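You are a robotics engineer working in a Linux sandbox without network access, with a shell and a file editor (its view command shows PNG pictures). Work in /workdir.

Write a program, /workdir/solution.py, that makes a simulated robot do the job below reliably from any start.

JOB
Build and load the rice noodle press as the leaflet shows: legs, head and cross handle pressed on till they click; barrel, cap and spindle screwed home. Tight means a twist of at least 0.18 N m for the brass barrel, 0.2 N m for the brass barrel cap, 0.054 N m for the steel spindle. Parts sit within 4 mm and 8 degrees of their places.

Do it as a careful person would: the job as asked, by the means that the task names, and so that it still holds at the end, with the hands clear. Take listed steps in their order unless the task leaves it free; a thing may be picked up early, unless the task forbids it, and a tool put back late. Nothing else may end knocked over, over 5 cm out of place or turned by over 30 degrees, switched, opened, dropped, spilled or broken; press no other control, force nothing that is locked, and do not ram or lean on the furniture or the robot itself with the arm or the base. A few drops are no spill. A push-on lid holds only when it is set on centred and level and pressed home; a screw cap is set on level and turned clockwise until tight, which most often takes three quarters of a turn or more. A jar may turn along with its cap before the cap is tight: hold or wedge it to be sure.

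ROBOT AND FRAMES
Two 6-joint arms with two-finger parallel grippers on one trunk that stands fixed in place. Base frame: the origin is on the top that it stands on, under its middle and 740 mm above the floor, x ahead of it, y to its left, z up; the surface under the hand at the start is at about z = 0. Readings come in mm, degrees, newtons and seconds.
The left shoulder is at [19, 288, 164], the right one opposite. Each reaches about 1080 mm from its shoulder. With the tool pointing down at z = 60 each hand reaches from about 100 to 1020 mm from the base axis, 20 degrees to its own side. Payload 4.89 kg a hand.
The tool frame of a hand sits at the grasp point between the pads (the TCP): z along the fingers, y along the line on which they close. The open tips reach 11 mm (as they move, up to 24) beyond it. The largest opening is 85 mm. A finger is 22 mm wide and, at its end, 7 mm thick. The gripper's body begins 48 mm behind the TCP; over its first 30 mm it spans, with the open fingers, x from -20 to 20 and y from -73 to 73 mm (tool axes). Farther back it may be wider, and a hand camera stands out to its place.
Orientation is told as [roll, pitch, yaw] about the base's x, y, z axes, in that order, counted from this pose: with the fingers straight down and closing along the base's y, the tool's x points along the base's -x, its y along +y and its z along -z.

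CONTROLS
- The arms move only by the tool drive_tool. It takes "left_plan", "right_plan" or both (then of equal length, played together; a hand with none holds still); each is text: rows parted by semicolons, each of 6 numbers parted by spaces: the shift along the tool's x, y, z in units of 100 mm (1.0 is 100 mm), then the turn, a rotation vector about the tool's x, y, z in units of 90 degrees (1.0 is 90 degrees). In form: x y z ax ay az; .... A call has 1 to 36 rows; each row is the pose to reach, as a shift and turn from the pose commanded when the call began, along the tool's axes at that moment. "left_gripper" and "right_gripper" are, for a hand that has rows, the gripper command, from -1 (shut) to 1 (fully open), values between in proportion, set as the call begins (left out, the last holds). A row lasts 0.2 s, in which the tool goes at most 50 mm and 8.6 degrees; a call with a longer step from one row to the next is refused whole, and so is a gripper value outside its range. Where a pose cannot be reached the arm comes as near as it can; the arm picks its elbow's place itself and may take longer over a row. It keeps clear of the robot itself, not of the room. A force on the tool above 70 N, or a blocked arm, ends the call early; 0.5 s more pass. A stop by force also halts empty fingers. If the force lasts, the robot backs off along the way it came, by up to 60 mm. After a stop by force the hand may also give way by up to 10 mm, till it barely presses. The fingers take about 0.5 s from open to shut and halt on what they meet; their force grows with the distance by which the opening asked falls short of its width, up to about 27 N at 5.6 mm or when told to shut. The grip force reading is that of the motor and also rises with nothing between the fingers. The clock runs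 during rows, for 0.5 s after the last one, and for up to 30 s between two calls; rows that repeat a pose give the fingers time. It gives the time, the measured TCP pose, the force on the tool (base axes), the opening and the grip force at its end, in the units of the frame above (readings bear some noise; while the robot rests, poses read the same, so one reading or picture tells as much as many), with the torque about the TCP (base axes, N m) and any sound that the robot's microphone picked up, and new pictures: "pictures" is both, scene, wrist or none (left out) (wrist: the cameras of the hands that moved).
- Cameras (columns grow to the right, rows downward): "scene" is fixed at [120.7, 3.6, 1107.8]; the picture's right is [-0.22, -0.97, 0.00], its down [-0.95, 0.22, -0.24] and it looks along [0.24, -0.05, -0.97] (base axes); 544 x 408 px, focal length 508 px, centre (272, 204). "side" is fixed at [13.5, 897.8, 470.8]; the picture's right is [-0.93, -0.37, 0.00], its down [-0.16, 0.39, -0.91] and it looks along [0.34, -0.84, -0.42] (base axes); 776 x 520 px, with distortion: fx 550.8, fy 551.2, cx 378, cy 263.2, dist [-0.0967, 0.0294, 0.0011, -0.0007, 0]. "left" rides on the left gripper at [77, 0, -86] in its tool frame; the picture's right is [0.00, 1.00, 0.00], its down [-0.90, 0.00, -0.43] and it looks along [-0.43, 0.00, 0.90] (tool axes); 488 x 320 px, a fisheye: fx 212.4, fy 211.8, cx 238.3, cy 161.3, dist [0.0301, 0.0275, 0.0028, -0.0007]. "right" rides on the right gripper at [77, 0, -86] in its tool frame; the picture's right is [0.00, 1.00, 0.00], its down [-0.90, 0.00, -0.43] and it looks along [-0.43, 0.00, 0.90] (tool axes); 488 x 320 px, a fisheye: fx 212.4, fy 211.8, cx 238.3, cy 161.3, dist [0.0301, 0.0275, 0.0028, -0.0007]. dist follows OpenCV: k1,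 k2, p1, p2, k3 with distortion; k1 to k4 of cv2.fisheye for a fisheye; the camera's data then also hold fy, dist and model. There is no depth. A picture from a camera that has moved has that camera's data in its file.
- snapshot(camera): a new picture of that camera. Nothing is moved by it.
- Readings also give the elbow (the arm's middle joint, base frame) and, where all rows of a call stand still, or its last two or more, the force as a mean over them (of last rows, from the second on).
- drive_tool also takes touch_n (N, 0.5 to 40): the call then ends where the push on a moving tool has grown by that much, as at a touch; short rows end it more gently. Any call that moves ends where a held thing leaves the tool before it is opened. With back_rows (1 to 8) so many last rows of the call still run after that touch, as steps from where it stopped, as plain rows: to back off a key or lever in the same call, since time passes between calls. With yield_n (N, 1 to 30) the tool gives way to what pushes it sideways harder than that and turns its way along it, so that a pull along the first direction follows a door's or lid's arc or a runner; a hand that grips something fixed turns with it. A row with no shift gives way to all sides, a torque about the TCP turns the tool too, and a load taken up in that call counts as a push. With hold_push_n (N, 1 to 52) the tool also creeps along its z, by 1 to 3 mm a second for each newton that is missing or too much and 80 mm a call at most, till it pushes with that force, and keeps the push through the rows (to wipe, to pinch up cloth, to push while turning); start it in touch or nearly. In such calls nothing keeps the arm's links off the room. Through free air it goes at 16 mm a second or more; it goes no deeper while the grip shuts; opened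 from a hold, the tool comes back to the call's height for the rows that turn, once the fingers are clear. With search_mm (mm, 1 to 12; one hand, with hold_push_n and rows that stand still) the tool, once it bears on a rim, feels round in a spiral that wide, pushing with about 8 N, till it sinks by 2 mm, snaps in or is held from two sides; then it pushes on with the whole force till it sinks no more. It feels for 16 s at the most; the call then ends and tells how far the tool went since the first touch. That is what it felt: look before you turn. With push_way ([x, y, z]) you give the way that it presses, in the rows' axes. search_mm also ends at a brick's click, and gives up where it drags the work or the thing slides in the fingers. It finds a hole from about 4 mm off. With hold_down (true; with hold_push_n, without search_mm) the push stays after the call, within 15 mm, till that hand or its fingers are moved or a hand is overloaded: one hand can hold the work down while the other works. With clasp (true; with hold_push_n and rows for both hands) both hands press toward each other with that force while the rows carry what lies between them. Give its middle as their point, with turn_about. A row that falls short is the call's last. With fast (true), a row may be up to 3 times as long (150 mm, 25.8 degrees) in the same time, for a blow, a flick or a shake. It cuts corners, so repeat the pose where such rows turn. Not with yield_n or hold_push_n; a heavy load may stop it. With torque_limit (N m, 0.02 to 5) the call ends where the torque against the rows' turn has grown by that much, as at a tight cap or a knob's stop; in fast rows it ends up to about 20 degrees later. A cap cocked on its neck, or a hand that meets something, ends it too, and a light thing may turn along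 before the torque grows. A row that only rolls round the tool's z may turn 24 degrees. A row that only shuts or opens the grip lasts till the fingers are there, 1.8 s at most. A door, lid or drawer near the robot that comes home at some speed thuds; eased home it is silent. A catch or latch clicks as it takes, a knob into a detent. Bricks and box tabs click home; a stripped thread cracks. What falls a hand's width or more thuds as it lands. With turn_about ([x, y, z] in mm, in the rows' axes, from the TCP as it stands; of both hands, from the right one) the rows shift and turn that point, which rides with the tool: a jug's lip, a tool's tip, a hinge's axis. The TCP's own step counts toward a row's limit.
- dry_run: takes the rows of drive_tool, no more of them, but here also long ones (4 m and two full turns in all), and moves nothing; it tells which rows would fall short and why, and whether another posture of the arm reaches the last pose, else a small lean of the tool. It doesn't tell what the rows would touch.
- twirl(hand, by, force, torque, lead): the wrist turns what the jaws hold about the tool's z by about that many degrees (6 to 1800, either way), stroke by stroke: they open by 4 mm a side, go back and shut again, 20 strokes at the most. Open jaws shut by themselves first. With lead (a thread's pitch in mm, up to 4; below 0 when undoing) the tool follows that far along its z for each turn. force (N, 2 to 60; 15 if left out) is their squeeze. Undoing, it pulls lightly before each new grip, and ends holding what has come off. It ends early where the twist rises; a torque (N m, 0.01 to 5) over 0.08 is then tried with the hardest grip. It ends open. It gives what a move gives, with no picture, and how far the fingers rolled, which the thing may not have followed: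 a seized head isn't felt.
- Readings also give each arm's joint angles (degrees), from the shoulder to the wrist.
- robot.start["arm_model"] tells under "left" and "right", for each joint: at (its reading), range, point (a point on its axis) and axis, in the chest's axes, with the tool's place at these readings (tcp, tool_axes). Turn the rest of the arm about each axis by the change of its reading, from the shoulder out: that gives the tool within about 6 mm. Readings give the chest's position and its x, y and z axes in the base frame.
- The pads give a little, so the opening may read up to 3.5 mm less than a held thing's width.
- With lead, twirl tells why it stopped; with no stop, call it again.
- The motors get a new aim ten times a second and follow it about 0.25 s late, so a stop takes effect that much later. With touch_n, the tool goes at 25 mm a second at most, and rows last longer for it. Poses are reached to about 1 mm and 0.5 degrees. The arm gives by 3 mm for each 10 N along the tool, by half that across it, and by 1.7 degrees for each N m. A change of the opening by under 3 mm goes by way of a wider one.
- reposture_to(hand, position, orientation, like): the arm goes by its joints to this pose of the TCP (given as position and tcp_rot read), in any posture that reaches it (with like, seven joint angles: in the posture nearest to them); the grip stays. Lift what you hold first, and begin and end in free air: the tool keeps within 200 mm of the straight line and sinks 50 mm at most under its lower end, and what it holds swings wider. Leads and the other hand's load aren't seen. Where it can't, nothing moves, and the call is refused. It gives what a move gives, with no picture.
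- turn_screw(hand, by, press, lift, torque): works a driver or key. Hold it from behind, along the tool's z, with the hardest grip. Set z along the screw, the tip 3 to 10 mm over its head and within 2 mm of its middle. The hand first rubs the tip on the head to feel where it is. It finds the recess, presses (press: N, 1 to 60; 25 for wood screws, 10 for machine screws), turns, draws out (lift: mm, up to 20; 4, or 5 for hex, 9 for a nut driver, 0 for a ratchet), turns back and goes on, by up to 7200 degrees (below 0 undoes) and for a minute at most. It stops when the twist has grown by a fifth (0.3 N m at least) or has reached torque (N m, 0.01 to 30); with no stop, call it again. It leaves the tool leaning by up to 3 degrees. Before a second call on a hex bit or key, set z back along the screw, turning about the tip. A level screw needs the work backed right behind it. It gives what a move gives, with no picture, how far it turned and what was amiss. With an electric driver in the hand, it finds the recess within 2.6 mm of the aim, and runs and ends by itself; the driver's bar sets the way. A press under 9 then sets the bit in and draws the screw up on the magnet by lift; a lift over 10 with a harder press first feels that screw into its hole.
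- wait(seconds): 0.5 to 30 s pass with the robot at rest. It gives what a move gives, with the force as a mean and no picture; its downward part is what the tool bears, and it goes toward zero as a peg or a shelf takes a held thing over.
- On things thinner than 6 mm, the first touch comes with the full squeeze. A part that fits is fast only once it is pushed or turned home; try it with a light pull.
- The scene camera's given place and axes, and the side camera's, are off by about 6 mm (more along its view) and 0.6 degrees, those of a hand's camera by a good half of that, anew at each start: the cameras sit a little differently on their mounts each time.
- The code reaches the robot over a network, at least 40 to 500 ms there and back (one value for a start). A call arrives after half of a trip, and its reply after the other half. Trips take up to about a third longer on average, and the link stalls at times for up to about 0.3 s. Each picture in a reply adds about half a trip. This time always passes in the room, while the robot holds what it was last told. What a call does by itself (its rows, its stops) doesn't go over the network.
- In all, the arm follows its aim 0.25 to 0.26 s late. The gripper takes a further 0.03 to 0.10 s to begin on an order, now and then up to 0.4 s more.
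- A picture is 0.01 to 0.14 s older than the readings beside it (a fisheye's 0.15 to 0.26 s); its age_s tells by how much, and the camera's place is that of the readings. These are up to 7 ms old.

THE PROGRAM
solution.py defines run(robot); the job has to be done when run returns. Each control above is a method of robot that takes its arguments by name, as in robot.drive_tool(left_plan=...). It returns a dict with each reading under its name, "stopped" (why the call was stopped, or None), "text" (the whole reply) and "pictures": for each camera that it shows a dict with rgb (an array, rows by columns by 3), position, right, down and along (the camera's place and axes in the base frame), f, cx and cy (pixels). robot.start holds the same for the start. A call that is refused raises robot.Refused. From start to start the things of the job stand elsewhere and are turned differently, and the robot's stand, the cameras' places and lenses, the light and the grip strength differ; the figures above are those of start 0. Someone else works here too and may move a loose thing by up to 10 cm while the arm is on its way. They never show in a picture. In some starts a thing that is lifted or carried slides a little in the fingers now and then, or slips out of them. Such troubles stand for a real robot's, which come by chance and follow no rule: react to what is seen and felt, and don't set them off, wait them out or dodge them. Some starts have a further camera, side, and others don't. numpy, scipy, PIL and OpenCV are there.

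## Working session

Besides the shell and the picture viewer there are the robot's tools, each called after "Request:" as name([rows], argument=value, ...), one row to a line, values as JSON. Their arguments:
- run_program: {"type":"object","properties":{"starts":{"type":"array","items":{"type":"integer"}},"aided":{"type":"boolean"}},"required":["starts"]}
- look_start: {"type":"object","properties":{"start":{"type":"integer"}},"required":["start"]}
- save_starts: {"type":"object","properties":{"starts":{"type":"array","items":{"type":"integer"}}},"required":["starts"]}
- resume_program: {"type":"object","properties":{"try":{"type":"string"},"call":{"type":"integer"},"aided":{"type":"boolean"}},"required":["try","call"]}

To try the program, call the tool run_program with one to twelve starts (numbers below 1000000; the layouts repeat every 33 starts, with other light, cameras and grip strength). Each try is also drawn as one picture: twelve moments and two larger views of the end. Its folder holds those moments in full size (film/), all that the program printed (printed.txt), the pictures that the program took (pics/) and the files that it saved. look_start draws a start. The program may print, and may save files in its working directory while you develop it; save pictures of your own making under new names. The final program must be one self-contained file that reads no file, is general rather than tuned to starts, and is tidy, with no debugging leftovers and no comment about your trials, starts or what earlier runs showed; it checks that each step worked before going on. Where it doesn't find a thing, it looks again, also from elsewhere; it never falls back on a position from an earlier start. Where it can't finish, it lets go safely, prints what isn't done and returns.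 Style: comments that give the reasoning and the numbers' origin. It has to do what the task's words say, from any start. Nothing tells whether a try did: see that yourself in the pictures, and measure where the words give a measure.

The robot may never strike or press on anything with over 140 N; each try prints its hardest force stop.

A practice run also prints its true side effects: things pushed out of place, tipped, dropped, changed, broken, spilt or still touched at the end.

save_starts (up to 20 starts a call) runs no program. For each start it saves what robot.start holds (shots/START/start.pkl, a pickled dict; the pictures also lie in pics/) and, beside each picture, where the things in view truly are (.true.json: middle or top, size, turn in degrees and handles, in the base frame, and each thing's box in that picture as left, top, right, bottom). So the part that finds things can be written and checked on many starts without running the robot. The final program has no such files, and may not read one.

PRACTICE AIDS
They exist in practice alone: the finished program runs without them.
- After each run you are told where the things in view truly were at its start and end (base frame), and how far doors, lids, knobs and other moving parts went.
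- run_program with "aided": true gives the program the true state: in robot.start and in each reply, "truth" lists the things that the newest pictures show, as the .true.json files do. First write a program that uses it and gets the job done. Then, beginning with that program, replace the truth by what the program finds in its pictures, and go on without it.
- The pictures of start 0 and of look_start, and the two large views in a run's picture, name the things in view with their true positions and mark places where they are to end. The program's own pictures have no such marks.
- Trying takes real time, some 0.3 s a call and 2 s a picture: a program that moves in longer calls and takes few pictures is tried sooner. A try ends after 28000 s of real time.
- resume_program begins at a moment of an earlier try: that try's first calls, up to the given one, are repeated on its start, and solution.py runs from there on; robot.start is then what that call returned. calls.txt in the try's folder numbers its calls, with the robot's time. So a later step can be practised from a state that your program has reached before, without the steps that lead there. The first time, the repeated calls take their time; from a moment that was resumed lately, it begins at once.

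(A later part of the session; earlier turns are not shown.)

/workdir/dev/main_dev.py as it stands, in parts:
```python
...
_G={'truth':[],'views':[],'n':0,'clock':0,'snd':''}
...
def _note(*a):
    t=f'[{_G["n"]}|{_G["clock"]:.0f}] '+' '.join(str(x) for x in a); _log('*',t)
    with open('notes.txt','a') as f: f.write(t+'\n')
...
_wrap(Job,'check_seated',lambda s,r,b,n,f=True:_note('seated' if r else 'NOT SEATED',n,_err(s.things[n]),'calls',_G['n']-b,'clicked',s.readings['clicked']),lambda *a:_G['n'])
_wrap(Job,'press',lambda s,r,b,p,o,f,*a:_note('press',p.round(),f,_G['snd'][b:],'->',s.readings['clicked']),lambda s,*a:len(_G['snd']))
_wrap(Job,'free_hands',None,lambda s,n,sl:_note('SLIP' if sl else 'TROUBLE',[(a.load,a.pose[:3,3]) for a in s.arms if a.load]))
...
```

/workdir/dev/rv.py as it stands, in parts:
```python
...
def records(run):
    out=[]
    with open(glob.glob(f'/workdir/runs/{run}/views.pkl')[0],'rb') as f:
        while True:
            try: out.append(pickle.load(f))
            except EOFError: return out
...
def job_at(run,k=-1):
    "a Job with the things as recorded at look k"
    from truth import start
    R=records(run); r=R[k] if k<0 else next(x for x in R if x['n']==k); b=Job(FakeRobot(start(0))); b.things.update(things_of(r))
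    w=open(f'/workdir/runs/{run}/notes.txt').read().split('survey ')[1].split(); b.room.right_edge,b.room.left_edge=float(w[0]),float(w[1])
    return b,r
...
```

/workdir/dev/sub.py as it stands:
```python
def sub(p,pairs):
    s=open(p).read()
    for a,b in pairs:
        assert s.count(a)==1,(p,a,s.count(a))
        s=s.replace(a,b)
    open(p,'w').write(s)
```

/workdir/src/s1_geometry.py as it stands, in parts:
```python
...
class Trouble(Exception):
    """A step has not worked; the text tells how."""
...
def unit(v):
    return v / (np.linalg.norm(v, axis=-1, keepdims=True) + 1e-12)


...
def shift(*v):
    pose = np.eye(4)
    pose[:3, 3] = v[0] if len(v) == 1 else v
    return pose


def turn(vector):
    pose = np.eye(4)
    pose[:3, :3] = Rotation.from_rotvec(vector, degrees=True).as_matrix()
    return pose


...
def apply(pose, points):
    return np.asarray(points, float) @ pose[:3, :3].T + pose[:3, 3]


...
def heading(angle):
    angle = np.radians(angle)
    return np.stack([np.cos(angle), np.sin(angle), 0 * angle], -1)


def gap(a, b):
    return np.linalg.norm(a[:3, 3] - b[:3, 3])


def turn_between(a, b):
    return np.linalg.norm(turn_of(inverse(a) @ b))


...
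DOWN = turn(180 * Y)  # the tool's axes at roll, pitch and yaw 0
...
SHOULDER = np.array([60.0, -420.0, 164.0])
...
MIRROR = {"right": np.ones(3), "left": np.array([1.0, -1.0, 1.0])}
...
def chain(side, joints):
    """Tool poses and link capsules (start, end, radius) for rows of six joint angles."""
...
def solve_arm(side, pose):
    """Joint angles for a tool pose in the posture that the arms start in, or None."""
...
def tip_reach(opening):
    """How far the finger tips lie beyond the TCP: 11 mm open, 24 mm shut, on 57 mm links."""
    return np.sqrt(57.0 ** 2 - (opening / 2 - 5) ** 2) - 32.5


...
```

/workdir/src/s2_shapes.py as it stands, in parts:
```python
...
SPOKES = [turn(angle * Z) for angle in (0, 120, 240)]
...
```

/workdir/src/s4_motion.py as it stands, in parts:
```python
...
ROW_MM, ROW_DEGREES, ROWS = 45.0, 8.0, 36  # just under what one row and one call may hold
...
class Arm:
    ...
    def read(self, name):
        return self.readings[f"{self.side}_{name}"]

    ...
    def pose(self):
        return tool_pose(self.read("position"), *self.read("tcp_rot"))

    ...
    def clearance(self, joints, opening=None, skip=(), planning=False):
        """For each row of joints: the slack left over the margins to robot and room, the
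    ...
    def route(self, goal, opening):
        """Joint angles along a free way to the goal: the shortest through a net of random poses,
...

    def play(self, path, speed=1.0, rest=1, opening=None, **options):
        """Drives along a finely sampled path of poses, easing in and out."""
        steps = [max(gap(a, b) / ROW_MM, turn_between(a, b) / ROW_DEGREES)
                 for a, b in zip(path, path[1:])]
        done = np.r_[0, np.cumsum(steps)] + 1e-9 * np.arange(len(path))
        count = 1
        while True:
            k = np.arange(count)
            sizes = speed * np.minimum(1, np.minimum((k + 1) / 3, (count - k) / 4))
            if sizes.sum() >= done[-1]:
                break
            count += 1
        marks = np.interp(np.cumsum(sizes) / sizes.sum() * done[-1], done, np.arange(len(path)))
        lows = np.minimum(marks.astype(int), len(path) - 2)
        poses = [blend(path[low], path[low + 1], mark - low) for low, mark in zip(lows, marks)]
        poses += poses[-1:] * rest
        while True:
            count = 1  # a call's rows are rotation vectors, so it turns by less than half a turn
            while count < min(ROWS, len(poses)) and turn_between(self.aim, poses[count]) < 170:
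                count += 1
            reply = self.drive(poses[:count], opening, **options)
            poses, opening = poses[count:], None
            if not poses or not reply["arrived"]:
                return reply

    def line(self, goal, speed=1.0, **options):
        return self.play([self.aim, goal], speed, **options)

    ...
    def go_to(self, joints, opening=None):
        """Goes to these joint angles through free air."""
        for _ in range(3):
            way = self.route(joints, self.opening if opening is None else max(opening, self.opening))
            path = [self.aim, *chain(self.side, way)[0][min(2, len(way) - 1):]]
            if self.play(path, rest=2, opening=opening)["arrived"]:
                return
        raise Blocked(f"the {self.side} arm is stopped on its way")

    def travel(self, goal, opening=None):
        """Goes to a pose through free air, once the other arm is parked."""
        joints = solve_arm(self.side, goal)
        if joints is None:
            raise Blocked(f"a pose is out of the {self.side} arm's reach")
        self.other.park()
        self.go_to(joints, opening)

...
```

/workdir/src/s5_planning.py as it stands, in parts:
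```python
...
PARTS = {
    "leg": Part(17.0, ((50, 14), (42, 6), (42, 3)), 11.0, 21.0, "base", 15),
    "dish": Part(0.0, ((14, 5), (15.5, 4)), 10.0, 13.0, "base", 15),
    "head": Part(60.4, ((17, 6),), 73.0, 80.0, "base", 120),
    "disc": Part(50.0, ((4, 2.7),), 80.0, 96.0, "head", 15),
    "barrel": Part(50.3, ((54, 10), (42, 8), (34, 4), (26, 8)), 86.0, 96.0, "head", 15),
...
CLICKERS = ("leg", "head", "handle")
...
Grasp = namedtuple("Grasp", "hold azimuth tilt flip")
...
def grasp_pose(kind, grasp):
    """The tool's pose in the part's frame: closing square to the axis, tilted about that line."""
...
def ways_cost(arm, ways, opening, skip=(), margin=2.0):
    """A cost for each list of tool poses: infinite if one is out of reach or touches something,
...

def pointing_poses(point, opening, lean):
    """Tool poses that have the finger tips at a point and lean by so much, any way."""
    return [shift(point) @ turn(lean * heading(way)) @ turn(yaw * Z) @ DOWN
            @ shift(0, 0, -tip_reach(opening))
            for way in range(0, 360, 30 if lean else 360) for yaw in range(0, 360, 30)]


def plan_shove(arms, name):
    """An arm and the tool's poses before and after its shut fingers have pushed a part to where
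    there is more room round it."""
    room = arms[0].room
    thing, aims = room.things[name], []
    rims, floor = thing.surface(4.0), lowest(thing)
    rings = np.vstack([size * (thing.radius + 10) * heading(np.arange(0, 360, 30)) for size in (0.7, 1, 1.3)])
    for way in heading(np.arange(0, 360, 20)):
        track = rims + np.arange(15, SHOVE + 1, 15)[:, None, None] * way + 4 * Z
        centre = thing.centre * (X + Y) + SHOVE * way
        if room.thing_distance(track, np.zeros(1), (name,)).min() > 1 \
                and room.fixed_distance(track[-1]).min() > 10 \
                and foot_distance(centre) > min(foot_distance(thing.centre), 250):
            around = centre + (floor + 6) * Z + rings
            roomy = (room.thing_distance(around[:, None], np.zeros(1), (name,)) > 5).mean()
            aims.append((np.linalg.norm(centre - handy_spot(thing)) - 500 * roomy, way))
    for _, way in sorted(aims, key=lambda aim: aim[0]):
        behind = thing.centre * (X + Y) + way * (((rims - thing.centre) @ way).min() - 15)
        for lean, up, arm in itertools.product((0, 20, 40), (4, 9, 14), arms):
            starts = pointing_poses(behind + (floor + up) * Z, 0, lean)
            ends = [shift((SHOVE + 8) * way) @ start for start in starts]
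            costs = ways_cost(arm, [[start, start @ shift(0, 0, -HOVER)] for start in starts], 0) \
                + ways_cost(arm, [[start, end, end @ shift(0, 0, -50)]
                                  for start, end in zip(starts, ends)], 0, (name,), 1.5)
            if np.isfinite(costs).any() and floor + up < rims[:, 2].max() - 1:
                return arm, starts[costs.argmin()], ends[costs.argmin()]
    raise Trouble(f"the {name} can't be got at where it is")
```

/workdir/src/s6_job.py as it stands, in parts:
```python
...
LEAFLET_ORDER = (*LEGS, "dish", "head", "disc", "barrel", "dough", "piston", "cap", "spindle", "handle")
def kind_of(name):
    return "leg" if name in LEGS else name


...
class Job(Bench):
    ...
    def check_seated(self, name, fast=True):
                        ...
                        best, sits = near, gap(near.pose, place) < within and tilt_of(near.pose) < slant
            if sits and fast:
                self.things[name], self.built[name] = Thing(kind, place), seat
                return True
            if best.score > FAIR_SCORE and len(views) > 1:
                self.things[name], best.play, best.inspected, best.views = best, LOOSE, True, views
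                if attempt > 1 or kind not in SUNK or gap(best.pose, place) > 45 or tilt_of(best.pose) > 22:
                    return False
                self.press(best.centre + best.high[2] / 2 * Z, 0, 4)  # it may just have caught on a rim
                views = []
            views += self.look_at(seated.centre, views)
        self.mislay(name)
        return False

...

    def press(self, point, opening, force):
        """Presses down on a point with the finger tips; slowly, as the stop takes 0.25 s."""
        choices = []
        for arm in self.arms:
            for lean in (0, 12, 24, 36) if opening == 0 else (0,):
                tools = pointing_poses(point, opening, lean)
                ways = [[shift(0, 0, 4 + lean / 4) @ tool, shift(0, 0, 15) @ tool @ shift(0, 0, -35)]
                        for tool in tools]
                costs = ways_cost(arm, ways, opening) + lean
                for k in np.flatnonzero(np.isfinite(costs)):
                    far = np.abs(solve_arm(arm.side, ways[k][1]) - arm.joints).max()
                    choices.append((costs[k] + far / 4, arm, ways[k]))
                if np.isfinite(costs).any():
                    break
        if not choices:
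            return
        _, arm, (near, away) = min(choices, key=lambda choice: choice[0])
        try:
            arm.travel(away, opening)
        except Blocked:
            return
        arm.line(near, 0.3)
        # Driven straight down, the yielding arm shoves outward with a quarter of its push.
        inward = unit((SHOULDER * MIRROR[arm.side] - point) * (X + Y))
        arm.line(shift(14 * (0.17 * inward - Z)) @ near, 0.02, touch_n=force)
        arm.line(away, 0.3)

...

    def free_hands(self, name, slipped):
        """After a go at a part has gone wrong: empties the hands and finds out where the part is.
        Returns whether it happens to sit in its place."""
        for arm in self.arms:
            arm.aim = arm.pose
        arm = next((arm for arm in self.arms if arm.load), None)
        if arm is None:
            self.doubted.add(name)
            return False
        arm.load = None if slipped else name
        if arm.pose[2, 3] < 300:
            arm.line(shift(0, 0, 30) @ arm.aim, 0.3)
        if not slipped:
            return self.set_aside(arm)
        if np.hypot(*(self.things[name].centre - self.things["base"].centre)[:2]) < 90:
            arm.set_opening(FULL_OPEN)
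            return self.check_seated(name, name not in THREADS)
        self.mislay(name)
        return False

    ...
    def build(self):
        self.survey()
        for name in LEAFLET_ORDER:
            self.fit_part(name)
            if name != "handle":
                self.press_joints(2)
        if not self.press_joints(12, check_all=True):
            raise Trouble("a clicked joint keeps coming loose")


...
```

```bash
cd /workdir; cat /tmp/st.py; python3 /tmp/st.py runs/03[2-6]_start* 2>&1 | tail -30; cat dev/rv.py; cat dev/sub.py; cat dev/odd.sh
```

```text
import sys,re,collections,numpy as np
S=collections.defaultdict(collections.Counter)
for run in sys.argv[1:]:
    calls=[]; stage=''
    for l in open(f'{run}/log.txt'):
        if l[0]=='#':
            m=re.search(r"heard: ([^'\"]*)",l); w=[x.strip() for x in m.group(1).split(',')] if m else []
            p=re.search(r'\| \[([^\]]*)\] \[([^\]]*)\]',l)
            calls.append(('touch_n' in l,''.join({'snap':'+','pop':'-'}.get(x,'') for x in w),p and [float(v) for v in p.group(2).split(',')]))
        elif ' seated ' in l: stage=l.split('] ')[1].split(' err')[0].replace('seated ','')[:4]; calls=[]
        elif ' press [' in l and len(calls)>=4:
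            p=np.array([float(v) for v in re.search(r'press \[([^\]]*)\]',l).group(1).split()]); f=float(re.search(r'press \[[^\]]*\] ([0-9.]+)',l).group(1))
            kind='top' if p[2]>100 else 'pin' if p[2]>81.9 else 'spoke'
            lean=np.hypot(*calls[-2][2][:2])>5
            pre=''.join(c[1] for c in calls[:-2]); a,b=calls[-2][1],calls[-1][1]; t=a+b; net=t.count('+')-t.count('-')
            S[(kind,f,'lean' if lean else 'flat')]['n']+=1
            S[(kind,f,'lean' if lean else 'flat')]['quiet' if not t else 'gain' if net>0 else 'loss' if net<0 else 'even']+=1
            if pre: S[('travel',stage)][pre]+=1
            calls=[]
for k in sorted(S,key=str): print(k,dict(S[k]))
('pin', 4.5, 'flat') {'n': 517, 'gain': 314, 'quiet': 161, 'loss': 28, 'even': 14}
('pin', 4.5, 'lean') {'n': 72, 'loss': 11, 'quiet': 48, 'gain': 10, 'even': 3}
('pin', 7.0, 'flat') {'n': 128, 'quiet': 72, 'gain': 52, 'loss': 1, 'even': 3}
('pin', 7.0, 'lean') {'n': 22, 'gain': 8, 'quiet': 10, 'loss': 2, 'even': 2}
('spoke', 4.5, 'flat') {'n': 239, 'gain': 102, 'loss': 6, 'quiet': 130, 'even': 1}
('spoke', 4.5, 'lean') {'n': 228, 'gain': 66, 'quiet': 155, 'even': 4, 'loss': 3}
('spoke', 7.0, 'flat') {'n': 45, 'gain': 10, 'quiet': 32, 'loss': 2, 'even': 1}
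('spoke', 7.0, 'lean') {'n': 33, 'quiet': 28, 'loss': 1, 'gain': 4}
('top', 4.0, 'flat') {'n': 2, 'quiet': 2}
('top', 4.0, 'lean') {'n': 1, 'quiet': 1}
('top', 4.5, 'flat') {'n': 16, 'quiet': 12, 'gain': 4}
('top', 7.0, 'flat') {'n': 5, 'quiet': 5}
('travel', 'barr') {'--++': 1}
('travel', 'cap') {'+': 2}
('travel', 'hand') {'--': 2, '---': 2, '-+-': 1}
('travel', 'spin') {'--': 2, '+': 2, '++': 1}
# load the looks of a run (views.pkl) for offline replays
import sys,glob,pickle,time,os
exec(open('/workdir/dev/ds.py').read().replace("s[123]*","s[123456]*"))
def records(run):
    out=[]
    with open(glob.glob(f'/workdir/runs/{run}/views.pkl')[0],'rb') as f:
        while True:
            try: out.append(pickle.load(f))
            except EOFError: return out
def view_of(r,cam=None):
    if cam is None: cam=Camera(); cam.error=r['error']; cam.table=r['table']
    v=View(r['pic'],cam,np.zeros((1,4))+[0,0,5000,1]); v.robot_depth=r['depth'].astype(np.float32); v.n=r['n']; v.rec=r; return v
def things_of(r): return {n:Thing(k,p) for n,(k,p) in r['things'].items()}
class FakeRobot:
    def __init__(s,st): s.start=st
def bench_for(run,count=None):
    from truth import start
    R=records(run); b=Job(FakeRobot(start(0))); cams={a.side:a.camera for a in b.arms}
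    R0=[r for r in R if not r['things']]
    views=[view_of(r,cams[r['side']]) for r in R0]; b.sweep=lambda *a:views
    b.truth=[t for r in R0 for t in r['truth'] if t['name'] in NAME]
    return b,views,R
def err(th,truth):
    c=[t for t in truth if NAME.get(t['name'])==th.kind]
    if not c: return np.full(3,np.nan)
    cen=lambda t:np.array(t['centre'])-(18*heading(t['yaw']+90) if th.kind=='head' else 0)
    return min((th.centre-cen(t) for t in c),key=np.linalg.norm)
sys.path.insert(0,'/workdir')
def job_at(run,k=-1):
    "a Job with the things as recorded at look k"
    from truth import start
    R=records(run); r=R[k] if k<0 else next(x for x in R if x['n']==k); b=Job(FakeRobot(start(0))); b.things.update(things_of(r))
    w=open(f'/workdir/runs/{run}/notes.txt').read().split('survey ')[1].split(); b.room.right_edge,b.room.left_edge=float(w[0]),float(w[1])
    return b,r
np.set_printoptions(precision=1,suppress=True,linewidth=170)
def sub(p,pairs):
    s=open(p).read()
    for a,b in pairs:
        assert s.count(a)==1,(p,a,s.count(a))
        s=s.replace(a,b)
    open(p,'w').write(s)
#!/bin/bash
# odd.sh run_dir [max lines]: the unusual notes of a run
grep -v "press \[\|confirm\|\] load [01].[0-9]*  d\|\] lower True\|\] seated\|survey\|SEARCH\|screwed\|PLAN.*) [0-9]* $\|RAISE.*slipped\|\] SLIP\|\] inspect" runs/$1/notes.txt | cut -c1-${3:-140} | head -${2:-16}
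```

```bash
cd /workdir; cat > /tmp/e.py <<'EOF'
exec(open('/workdir/dev/sub.py').read())
sub('src/s4_motion.py',[
('''    def play(self, path, speed=1.0, rest=1, opening=None, **options):
        """Drives along a finely sampled path of poses, easing in and out."""
        steps = [max(gap(a, b) / ROW_MM, turn_between(a, b) / ROW_DEGREES)
                 for a, b in zip(path, path[1:])]
        done = np.r_[0, np.cumsum(steps)] + 1e-9 * np.arange(len(path))
''','''    def play(self, path, speed=1.0, pace=1.0, rest=1, opening=None, **options):
        """Drives along a path of poses, easing in and out; pace slows its single steps."""
        steps = [max(gap(a, b) / ROW_MM, turn_between(a, b) / ROW_DEGREES)
                 for a, b in zip(path, path[1:])]
        done = np.r_[0, np.cumsum(np.divide(steps, pace))] + 1e-9 * np.arange(len(path))
'''),
('''        """Goes to these joint angles through free air."""
        for _ in range(3):
            way = self.route(joints, self.opening if opening is None else max(opening, self.opening))
            path = [self.aim, *chain(self.side, way)[0][min(2, len(way) - 1):]]
            if self.play(path, rest=2, opening=opening)["arrived"]:
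                return
''','''        """Goes to these joint angles through free air; slowly near things, as it cuts corners."""
        widest = self.opening if opening is None else max(opening, self.opening)
        for _ in range(3):
            way = self.route(joints, widest)
            way = way[min(2, len(way) - 1):]
            room = np.repeat(self.clearance(way[::4], widest)[1], 4)[:len(way)]
            pace = np.clip(ndimage.minimum_filter1d(room, 25) / 30, 0.25, 1)
            if self.play([self.aim, *chain(self.side, way)[0]], 1, pace, 2, opening)["arrived"]:
                return
'''),
])
s=open('src/s6_job.py').read()
a=s.index('    def press(self, point'); b=s.index('    def free_hands')
s=s[:a]+'''    def press(self, point, force=7.0, way=-Z):
        """Presses on a point of the press with the shut finger tips; slowly, as the stop takes
        0.25 s. The hand comes and goes well clear of the handle. Returns whether it got there."""
        outward, choices = (point - self.things["base"].centre) * (X + Y), []
        exits = [45 * (unit(outward) + Z)] * (np.linalg.norm(outward) > 20) + [90 * Z]
        for arm in self.arms:
            for lean in (0, 12, 24, 36):
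                nears = [shift(-(4 + lean / 4) * way) @ tool for tool in pointing_poses(point, 0, lean)]
                paths = [[near] + [shift(10 * Z + share * out) @ near @ shift(0, 0, -35) for share in (0, 0.5, 1)]
                         for near in nears for out in exits]
                costs = ways_cost(arm, paths, 0) + lean
                for k in np.flatnonzero(np.isfinite(costs)):
                    far = np.abs(solve_arm(arm.side, paths[k][-1]) - arm.joints).max()
                    choices.append((costs[k] + far / 4 + 15 * (k % len(exits)), arm, paths[k]))
                if np.isfinite(costs).any():
                    break
        if not choices:
            return False
        _, arm, path = min(choices, key=lambda choice: choice[0])
        try:
            arm.travel(path[-1], 0)
        except Blocked:
            return False
        arm.play(path[::-1], 0.35)
        # Driven straight down, the yielding arm shoves outward with a quarter of its push.
        inward = unit((SHOULDER * MIRROR[arm.side] - point) * (X + Y))
        arm.line(shift(14 * (way - 0.17 * way[2] * inward)) @ path[0], 0.02, touch_n=force)
        arm.play([arm.aim, *path], 0.35)
        return True

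    def unclick(self, force):
        """A head that has clicked on slightly twisted keeps the legs aslant, so that they can't
        click. A light push at the barrel's top, from two sides, undoes the joints under it."""
        radius = PARTS["cap" if "cap" in self.built else "barrel"].width / 2 + 9  # with half a finger
        base = self.things["base"].pose
        for side in (0, 180):
            for yaw in side + np.array([0, 30, -30, 60, -60, 90]):
                outward = base[:3, :3] @ heading(yaw)
                if self.press(base[:3, 3] + radius * outward + 148 * Z, force, -outward):
                    break
        self.readings["clicked"] = max(self.readings["clicked"], int("handle" in self.built))

    def press_joints(self, check_all=False):
        """A push of 2 N from the side undoes a clicked joint, so screwing undoes most of them.
        Each takes again at about 5 N, but only if that goes straight through it. They are pressed
        in turn, the legs first, until the count says that all hold or a round has brought no gain.
        Returns whether all hold."""
        joints = [name for name in self.built if kind_of(name) in CLICKERS]
        spots = [apply(self.things[name].pose, self.things[name].high * Z) for name in joints]
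        if "head" in joints:  # on its spokes
            spots[3:4] = [apply(self.things["head"].pose @ spoke, (50, 0, 8.7)) for spoke in SPOKES[::-1]]
        idle = 0
        for k, spot in enumerate(spots * 5):
            clicked = self.readings["clicked"] = min(self.readings["clicked"], len(joints))
            if clicked == len(joints) and k >= 6 * check_all or idle > len(spots):
                break
            self.press(spot)
            idle = idle + 1 if self.readings["clicked"] == clicked else 0
        return self.readings["clicked"] >= len(joints)

    def secure_joints(self, last):
        """Presses the joints home. If the count stays short, one is stuck or a snap went unheard;
        both are put right by undoing them all and beginning again."""
        holds = self.press_joints(last)
        for force in (5, 5, 7, 7, 9)[:5 if last else "barrel" in self.built]:
            if not holds:
                self.unclick(force)
                holds = self.press_joints(last)
        return holds

'''+s[b:]
open('src/s6_job.py','w').write(s)
sub('src/s6_job.py',[
('''self.press(best.centre + best.high[2] / 2 * Z, 0, 4)''','''self.press(best.centre + best.high[2] / 2 * Z, 4)'''),
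('''            if name != "handle":
                self.press_joints(2)
        if not self.press_joints(12, check_all=True):
            raise Trouble("a clicked joint keeps coming loose")
''','''            holds = self.secure_joints(name == LEAFLET_ORDER[-1])
        if not holds:
            raise Trouble("by the sounds, a clicked joint is still loose")
'''),
])
sub('src/s5_planning.py',[
('''def pointing_poses(point, opening, lean):
    """Tool poses that have the finger tips at a point and lean by so much, any way."""
    return [shift(point) @ turn(lean * heading(way)) @ turn(yaw * Z) @ DOWN
            @ shift(0, 0, -tip_reach(opening))
''','''def pointing_poses(point, lean):
    """Tool poses that have the shut finger tips at a point and lean by so much, any way."""
    return [shift(point) @ turn(lean * heading(way)) @ turn(yaw * Z) @ DOWN @ shift(0, 0, -tip_reach(0))
'''),
('pointing_poses(behind + (floor + up) * Z, 0, lean)','pointing_poses(behind + (floor + up) * Z, lean)')])
sub('src/s6_job.py',[('pointing_poses(point, 0, lean)','pointing_poses(point, lean)')])
sub('dev/main_dev.py',[("lambda s,r,b,p,o,f,*a:_note('press',p.round(),f,_G['snd'][b:],'->',s.readings['clicked']),lambda s,*a:len(_G['snd']))",
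"lambda s,r,b,p,f=7,w=-Z:_note('press' if w[2] else 'SIDE',p.round(),f,_G['snd'][b:],'->',s.readings['clicked'],'' if r else 'NOT DONE'),lambda s,*a:len(_G['snd']))")])
EOF
python3 /tmp/e.py; grep -n "arm.line(.*, 0\.[0-9]*, [0-9]" src/*.py; grep -n "\.play(" src/*.py
cat > /tmp/t.py <<'EOF'
exec(open('/workdir/dev/rv.py').read())
b,r=job_at('035_start46')
th=b.things['barrel']; print(th.pose, b.things['leaflet'].pose, b.room.right_edge,b.room.left_edge)
for n,t in b.things.items(): print(n,t.centre)
import collections
for arm in b.arms:
  for hold in PARTS['barrel'].holds:
    best=[]
    for tilt in range(-135,136,15):
        for az in range(0,360,15):
            tool=th.pose@grasp_pose('barrel',Grasp(hold,az,tilt,0))
            if tool[2,2]>-0.5: continue
            js=[solve_arm(arm.side,tool@shift(0,0,-k)) for k in (0,35,70)]
            if any(j is None for j in js): continue
            sl,tg,_=arm.clearance(np.array(js),66.3,(),True)
            best.append((min(sl.min()-1,tg.min()-2),tilt,az,sl.min().round(1),tg.min().round(1)))
    print(arm.side,hold,[x[1:] for x in sorted(best)[::-1][:5]])
EOF
python3 /tmp/t.py
```

```text
src/s4_motion.py:255:        return self.play([self.aim, goal], speed, **options)
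src/s4_motion.py:274:            if self.play([self.aim, *chain(self.side, way)[0]], 1, pace, 2, opening)["arrived"]:
src/s6_job.py:620:        arm.play(path[::-1], 0.35)
src/s6_job.py:624:        arm.play([arm.aim, *path], 0.35)
[[  0.8  -0.    0.7 470.8]
 [  0.7   0.   -0.8 203.8]
 [  0.    1.    0.   24.6]
 [  0.    0.    0.    1. ]] [[  1.    0.    0.  496.1]
 [ -0.    1.    0.  134.1]
 [ -0.   -0.    1.    0.2]
 [  0.    0.    0.    1. ]] -520.0 650.0
leaflet [564.8 131.9 131.9]
base [263.5  93.8   9.5]
left board [272.3 361.   12.3]
right board [ 277.8 -189.8   17.2]
leg 1 [226.5 155.5  46.2]
leg 2 [228.6  30.8  45.9]
leg 3 [335.5  95.   45.9]
disc [263.6  93.7  82. ]
handle [ 272.9 -244.5   26.1]
head [263.6  93.7  83.5]
dish [263.5  93.8  18.3]
barrel [493.2 178.2  25.7]
cap [102.6  82.2  11.1]
piston [ 163.  -190.7   25. ]
dough [ 392.1 -295.5   28.9]
spindle [ 119.5 -136.5   32. ]
left (54, 10) [(105, 135, -13.3, -6.6), (-105, 315, -13.3, -6.6), (-90, 315, -14.7, -5.4), (90, 135, -14.7, -5.4), (-75, 315, -15.5, -6.2)]
left (42, 8) [(-90, 315, -5.9, -4.3), (90, 135, -5.9, -4.3), (105, 135, -4.3, -5.7), (-105, 315, -4.3, -5.7), (-75, 315, -7.2, -5.2)]
left (34, 4) [(120, 120, -1.5, 2.7), (-120, 300, -1.5, 2.7), (-90, 315, 2.0, -1.8), (90, 135, 2.0, -1.8), (-105, 300, -3.5, 4.5)]
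left (26, 8) [(-120, 300, -0.5, -0.5), (120, 120, -0.5, -0.5), (105, 120, -2.2, 1.0), (-105, 300, -2.2, 1.0), (90, 120, -3.7, 2.6)]
right (54, 10) [(-105, 315, -13.3, -12.6), (105, 135, -13.3, -12.6), (90, 135, -14.7, -5.4), (-90, 315, -14.7, -5.4), (-75, 315, -15.5, -6.2)]
right (42, 8) [(90, 135, -5.9, -4.3), (-90, 315, -5.9, -4.3), (-75, 315, -7.2, -5.2), (75, 135, -7.4, -5.2), (-60, 315, -8.0, -6.5)]
right (34, 4) [(120, 120, -1.5, 2.7), (-120, 300, -1.5, 2.7), (-90, 315, 2.0, -1.8), (90, 135, 2.0, -1.8), (-105, 300, -3.5, 4.5)]
right (26, 8) [(-120, 300, -0.5, -0.5), (120, 120, -0.5, -0.5), (-105, 300, -2.2, 1.0), (105, 120, -2.2, 1.0), (90, 120, -3.7, 2.6)]
```

```bash
cd /workdir; ls runs/035_start46 runs/035_start46/film | head -40; cat > /tmp/t.py <<'EOF'
exec(open('/workdir/dev/rv.py').read())
R=records('035_start46')
ims=[r['pic']['rgb'] for r in R[-6:]]
im=np.vstack([np.hstack(ims[:3]),np.hstack(ims[3:])])
cv2.imwrite('/tmp/a.png',im[...,::-1])
print([ (t['name'],t['centre'],t.get('size')) for t in R[-1]['truth'] if 'leaf' in t['name'] or 'barrel' in t['name']])
EOF
python3 /tmp/t.py
```

```text
runs/035_start46:
calls.txt
film
film.png
log.txt
notes.txt
pics
printed.txt
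solution.py
views.pkl

runs/035_start46/film:
00_0s.png
01_40s.png
02_111s.png
03_160s.png
04_226s.png
05_319s.png
06_495s.png
07_710s.png
08_959s.png
09_1125s.png
10_1322s.png
11_1473s.png
[('brass barrel', [493.0, 178.0, 26.0], [51.0, 51.0, 68.0]), ('brass barrel cap', [103.0, 82.0, 11.0], [60.0, 60.0, 22.0]), ('noodle press leaflet', [623.0, 141.0, 133.0], [420.0, 193.0, 265.0]), ('press barrel board', [278.0, -190.0, 17.0], [260.0, 260.0, 34.0])]
```

View /tmp/a.png

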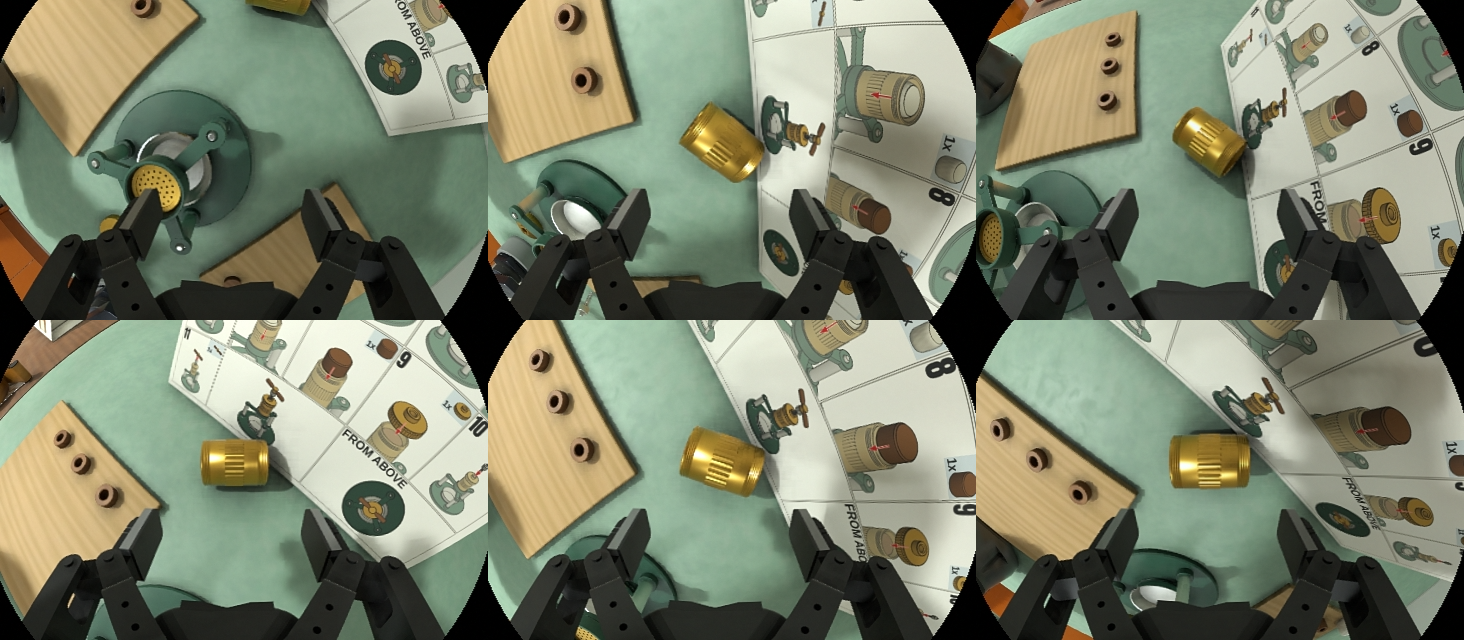

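```bash
cd /workdir; cat runs/035_start46/printed.txt | cut -c1-400 | head; cat > /tmp/t.py <<'EOF'
exec(open('/workdir/dev/rv.py').read())
R=records('035_start46')
for r in R:
    L=[t['centre'] for t in r['truth'] if 'leaf' in t['name']]; B=[t['centre'] for t in r['truth'] if t['name']=='brass barrel']
    if L: print(r['n'],L,B,r['load'])
EOF
python3 /tmp/t.py | awk 'NR%4==1 || NR>34'; grep -n "slipped\|thud" runs/035_start46/log.txt | cut -c1-300 | head -5; grep -n "leaflet" src/s3_vision.py
```

```text
Not done: the barrel can't be got at where it is. Not yet in the press: barrel, dough, piston, cap, spindle, handle.
7 [[594.0, 137.0, 133.0]] [[458.0, -128.0, 25.0]] None
15 [[594.0, 137.0, 133.0]] [[458.0, -128.0, 25.0]] None
25 [[594.0, 137.0, 133.0]] [[458.0, -128.0, 25.0]] None
33 [[594.0, 137.0, 133.0]] [[458.0, -128.0, 25.0]] None
54 [[594.0, 137.0, 133.0]] [[458.0, -128.0, 25.0]] None
73 [[594.0, 137.0, 133.0]] [[458.0, -128.0, 25.0]] None
104 [[594.0, 137.0, 133.0]] [[458.0, -128.0, 25.0]] None
146 [[594.0, 137.0, 133.0]] [[458.0, -128.0, 25.0]] disc
160 [[594.0, 137.0, 133.0]] [[458.0, -128.0, 25.0]] None
164 [[594.0, 137.0, 133.0]] [[458.0, -128.0, 25.0]] None
167 [[594.0, 137.0, 133.0]] [[458.0, -128.0, 25.0]] None
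178 [[594.0, 137.0, 133.0]] [[447.0, -117.0, 26.0]] None
180 [[594.0, 137.0, 133.0]] [[447.0, -117.0, 26.0]] None
182 [[594.0, 137.0, 133.0]] [[447.0, -117.0, 26.0]] None
184 [[594.0, 137.0, 133.0]] [[447.0, -117.0, 26.0]] None
186 [[594.0, 137.0, 133.0]] [[447.0, -117.0, 26.0]] None
188 [[594.0, 137.0, 133.0]] [[447.0, -117.0, 26.0]] None
190 [[594.0, 137.0, 133.0]] [[447.0, -117.0, 26.0]] None
192 [[594.0, 137.0, 133.0]] [[447.0, -117.0, 26.0]] None
201 [[623.0, 141.0, 133.0]] [[493.0, 178.0, 26.0]] None
203 [[623.0, 141.0, 133.0]] [[493.0, 178.0, 26.0]] None
205 [[623.0, 141.0, 133.0]] [[493.0, 178.0, 26.0]] None
207 [[623.0, 141.0, 133.0]] [[493.0, 178.0, 26.0]] None
209 [[623.0, 141.0, 133.0]] [[493.0, 178.0, 26.0]] None
211 [[623.0, 141.0, 133.0]] [[493.0, 178.0, 26.0]] None
213 [[623.0, 141.0, 133.0]] [[493.0, 178.0, 26.0]] None
215 [[623.0, 141.0, 133.0]] [[493.0, 178.0, 26.0]] None
218 [[623.0, 141.0, 133.0]] [[493.0, 178.0, 26.0]] None
221 [[623.0, 141.0, 133.0]] [[493.0, 178.0, 26.0]] None
223 [[623.0, 141.0, 133.0]] [[493.0, 178.0, 26.0]] None
225 [[623.0, 141.0, 133.0]] [[493.0, 178.0, 26.0]] None
227 [[623.0, 141.0, 133.0]] [[493.0, 178.0, 26.0]] None
229 [[623.0, 141.0, 133.0]] [[493.0, 178.0, 26.0]] None
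231 [[623.0, 141.0, 133.0]] [[493.0, 178.0, 26.0]] None
233 [[623.0, 141.0, 133.0]] [[493.0, 178.0, 26.0]] None
237 [[623.0, 141.0, 133.0]] [[493.0, 178.0, 26.0]] None
239 [[623.0, 141.0, 133.0]] [[493.0, 178.0, 26.0]] None
241 [[623.0, 141.0, 133.0]] [[493.0, 178.0, 26.0]] None
243 [[623.0, 141.0, 133.0]] [[493.0, 178.0, 26.0]] None
245 [[623.0, 141.0, 133.0]] [[493.0, 178.0, 26.0]] None
254 [[623.0, 141.0, 133.0]] [[493.0, 178.0, 26.0]] None
256 [[623.0, 141.0, 133.0]] [[493.0, 178.0, 26.0]] None
258 [[623.0, 141.0, 133.0]] [[493.0, 178.0, 26.0]] None
260 [[623.0, 141.0, 133.0]] [[493.0, 178.0, 26.0]] None
263 [[623.0, 141.0, 133.0]] [[493.0, 178.0, 26.0]] None
266 [[623.0, 141.0, 133.0]] [[493.0, 178.0, 26.0]] None
268 [[623.0, 141.0, 133.0]] [[493.0, 178.0, 26.0]] None
270 [[623.0, 141.0, 133.0]] [[493.0, 178.0, 26.0]] None
272 [[623.0, 141.0, 133.0]] [[493.0, 178.0, 26.0]] None
274 [[623.0, 141.0, 133.0]] [[493.0, 178.0, 26.0]] None
276 [[623.0, 141.0, 133.0]] [[493.0, 178.0, 26.0]] None
278 [[623.0, 141.0, 133.0]] [[493.0, 178.0, 26.0]] None
281 [[623.0, 141.0, 133.0]] [[493.0, 178.0, 26.0]] None
283 [[623.0, 141.0, 133.0]] [[493.0, 178.0, 26.0]] None
285 [[623.0, 141.0, 133.0]] [[493.0, 178.0, 26.0]] None
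287 [[623.0, 141.0, 133.0]] [[493.0, 178.0, 26.0]] None
289 [[623.0, 141.0, 133.0]] [[493.0, 178.0, 26.0]] None
291 [[623.0, 141.0, 133.0]] [[493.0, 178.0, 26.0]] None
293 [[623.0, 141.0, 133.0]] [[493.0, 178.0, 26.0]] None
295 [[623.0, 141.0, 133.0]] [[493.0, 178.0, 26.0]] None
297 [[623.0, 141.0, 133.0]] [[493.0, 178.0, 26.0]] None
299 [[623.0, 141.0, 133.0]] [[493.0, 178.0, 26.0]] None
301 [[623.0, 141.0, 133.0]] [[493.0, 178.0, 26.0]] None
303 [[623.0, 141.0, 133.0]] [[493.0, 178.0, 26.0]] None
305 [[623.0, 141.0, 133.0]] [[493.0, 178.0, 26.0]] None
307 [[623.0, 141.0, 133.0]] [[493.0, 178.0, 26.0]] None
309 [[623.0, 141.0, 133.0]] [[493.0, 178.0, 26.0]] None
311 [[623.0, 141.0, 133.0]] [[493.0, 178.0, 26.0]] None
320 [[623.0, 141.0, 133.0]] [[493.0, 178.0, 26.0]] None
322 [[623.0, 141.0, 133.0]] [[493.0, 178.0, 26.0]] None
324 [[623.0, 141.0, 133.0]] [[493.0, 178.0, 26.0]] None
326 [[623.0, 141.0, 133.0]] [[493.0, 178.0, 26.0]] None
329 [[623.0, 141.0, 133.0]] [[493.0, 178.0, 26.0]] None
332 [[623.0, 141.0, 133.0]] [[493.0, 178.0, 26.0]] None
334 [[623.0, 141.0, 133.0]] [[493.0, 178.0, 26.0]] None
336 [[623.0, 141.0, 133.0]] [[493.0, 178.0, 26.0]] None
338 [[623.0, 141.0, 133.0]] [[493.0, 178.0, 26.0]] None
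340 [[623.0, 141.0, 133.0]] [[493.0, 178.0, 26.0]] None
342 [[623.0, 141.0, 133.0]] [[493.0, 178.0, 26.0]] None
344 [[623.0, 141.0, 133.0]] [[493.0, 178.0, 26.0]] None
347 [[623.0, 141.0, 133.0]] [[493.0, 178.0, 26.0]] None
349 [[623.0, 141.0, 133.0]] [[493.0, 178.0, 26.0]] None
351 [[623.0, 141.0, 133.0]] [[493.0, 178.0, 26.0]] None
353 [[623.0, 141.0, 133.0]] [[493.0, 178.0, 26.0]] None
355 [[623.0, 141.0, 133.0]] [[493.0, 178.0, 26.0]] None
357 [[623.0, 141.0, 133.0]] [[493.0, 178.0, 26.0]] None
359 [[623.0, 141.0, 133.0]] [[493.0, 178.0, 26.0]] None
361 [[623.0, 141.0, 133.0]] [[493.0, 178.0, 26.0]] None
363 [[623.0, 141.0, 133.0]] [[493.0, 178.0, 26.0]] None
365 [[623.0, 141.0, 133.0]] [[493.0, 178.0, 26.0]] None
367 [[623.0, 141.0, 133.0]] [[493.0, 178.0, 26.0]] None
369 [[623.0, 141.0, 133.0]] [[493.0, 178.0, 26.0]] None
371 [[623.0, 141.0, 133.0]] [[493.0, 178.0, 26.0]] None
373 [[623.0, 141.0, 133.0]] [[493.0, 178.0, 26.0]] None
375 [[623.0, 141.0, 133.0]] [[493.0, 178.0, 26.0]] None
377 [[623.0, 141.0, 133.0]] [[493.0, 178.0, 26.0]] None
386 [[623.0, 141.0, 133.0]] [[493.0, 178.0, 26.0]] None
388 [[623.0, 141.0, 133.0]] [[493.0, 178.0, 26.0]] None
390 [[623.0, 141.0, 133.0]] [[493.0, 178.0, 26.0]] None
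392 [[623.0, 141.0, 133.0]] [[493.0, 178.0, 26.0]] None
395 [[623.0, 141.0, 133.0]] [[493.0, 178.0, 26.0]] None
398 [[623.0, 141.0, 133.0]] [[493.0, 178.0, 26.0]] None
400 [[623.0, 141.0, 133.0]] [[493.0, 178.0, 26.0]] None
402 [[623.0, 141.0, 133.0]] [[493.0, 178.0, 26.0]] None
404 [[623.0, 141.0, 133.0]] [[493.0, 178.0, 26.0]] None
406 [[623.0, 141.0, 133.0]] [[493.0, 178.0, 26.0]] None
408 [[623.0, 141.0, 133.0]] [[493.0, 178.0, 26.0]] None
410 [[623.0, 141.0, 133.0]] [[493.0, 178.0, 26.0]] None
413 [[623.0, 141.0, 133.0]] [[493.0, 178.0, 26.0]] None
415 [[623.0, 141.0, 133.0]] [[493.0, 178.0, 26.0]] None
417 [[623.0, 141.0, 133.0]] [[493.0, 178.0, 26.0]] None
419 [[623.0, 141.0, 133.0]] [[493.0, 178.0, 26.0]] None
421 [[623.0, 141.0, 133.0]] [[493.0, 178.0, 26.0]] None
423 [[623.0, 141.0, 133.0]] [[493.0, 178.0, 26.0]] None
425 [[623.0, 141.0, 133.0]] [[493.0, 178.0, 26.0]] None
427 [[623.0, 141.0, 133.0]] [[493.0, 178.0, 26.0]] None
429 [[623.0, 141.0, 133.0]] [[493.0, 178.0, 26.0]] None
431 [[623.0, 141.0, 133.0]] [[493.0, 178.0, 26.0]] None
440 [[623.0, 141.0, 133.0]] [[493.0, 178.0, 26.0]] None
442 [[623.0, 141.0, 133.0]] [[493.0, 178.0, 26.0]] None
444 [[623.0, 141.0, 133.0]] [[493.0, 178.0, 26.0]] None
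446 [[623.0, 141.0, 133.0]] [[493.0, 178.0, 26.0]] None
449 [[623.0, 141.0, 133.0]] [[493.0, 178.0, 26.0]] None
452 [[623.0, 141.0, 133.0]] [[493.0, 178.0, 26.0]] None
454 [[623.0, 141.0, 133.0]] [[493.0, 178.0, 26.0]] None
456 [[623.0, 141.0, 133.0]] [[493.0, 178.0, 26.0]] None
458 [[623.0, 141.0, 133.0]] [[493.0, 178.0, 26.0]] None
460 [[623.0, 141.0, 133.0]] [[493.0, 178.0, 26.0]] None
462 [[623.0, 141.0, 133.0]] [[493.0, 178.0, 26.0]] None
464 [[623.0, 141.0, 133.0]] [[493.0, 178.0, 26.0]] None
467 [[623.0, 141.0, 133.0]] [[493.0, 178.0, 26.0]] None
469 [[623.0, 141.0, 133.0]] [[493.0, 178.0, 26.0]] None
471 [[623.0, 141.0, 133.0]] [[493.0, 178.0, 26.0]] None
473 [[623.0, 141.0, 133.0]] [[493.0, 178.0, 26.0]] None
475 [[623.0, 141.0, 133.0]] [[493.0, 178.0, 26.0]] None
477 [[623.0, 141.0, 133.0]] [[493.0, 178.0, 26.0]] None
479 [[623.0, 141.0, 133.0]] [[493.0, 178.0, 26.0]] None
481 [[623.0, 141.0, 133.0]] [[493.0, 178.0, 26.0]] None
483 [[623.0, 141.0, 133.0]] [[493.0, 178.0, 26.0]] None
485 [[623.0, 141.0, 133.0]] [[493.0, 178.0, 26.0]] None
494 [[623.0, 141.0, 133.0]] [[493.0, 178.0, 26.0]] None
496 [[623.0, 141.0, 133.0]] [[493.0, 178.0, 26.0]] None
498 [[623.0, 141.0, 133.0]] [[493.0, 178.0, 26.0]] None
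500 [[623.0, 141.0, 133.0]] [[493.0, 178.0, 26.0]] None
503 [[623.0, 141.0, 133.0]] [[493.0, 178.0, 26.0]] None
506 [[623.0, 141.0, 133.0]] [[493.0, 178.0, 26.0]] None
508 [[623.0, 141.0, 133.0]] [[493.0, 178.0, 26.0]] None
510 [[623.0, 141.0, 133.0]] [[493.0, 178.0, 26.0]] None
512 [[623.0, 141.0, 133.0]] [[493.0, 178.0, 26.0]] None
514 [[623.0, 141.0, 133.0]] [[493.0, 178.0, 26.0]] None
516 [[623.0, 141.0, 133.0]] [[493.0, 178.0, 26.0]] None
518 [[623.0, 141.0, 133.0]] [[493.0, 178.0, 26.0]] None
521 [[623.0, 141.0, 133.0]] [[493.0, 178.0, 26.0]] None
523 [[623.0, 141.0, 133.0]] [[493.0, 178.0, 26.0]] None
525 [[623.0, 141.0, 133.0]] [[493.0, 178.0, 26.0]] None
527 [[623.0, 141.0, 133.0]] [[493.0, 178.0, 26.0]] None
529 [[623.0, 141.0, 133.0]] [[493.0, 178.0, 26.0]] None
531 [[623.0, 141.0, 133.0]] [[493.0, 178.0, 26.0]] None
260:* [175|378] RAISE the barrel has slipped out of the fingers
294:#198 t=434.8 r4.5 drive right_plan=18r[1.82 2.11 1.03 0.0267 -0.884 -0.589] | [372.8, 44.0, 237.6] [8.2, -10.6, 34.0] F[-0.5, 0.1, -0.5] T0.01 w0.1 f33.0 ['heard: thud', 'stopped in row 9 (right hand): the held thing left the tool; the commanded pose is now the measured one']
295:* [198|435] !! ['heard: thud', 'stopped in row 9 (right hand): the held thing left the tool; the commanded pose is now the measured one']
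296:* [198|435] RAISE the barrel has slipped out of the fingers
378:    """Whether a thing rests on the bench, is in nothing else and is no picture on the leaflet."""
383:                or other.kind == "leaflet" and other.distance(thing.centre[None])[0] < 7:
```

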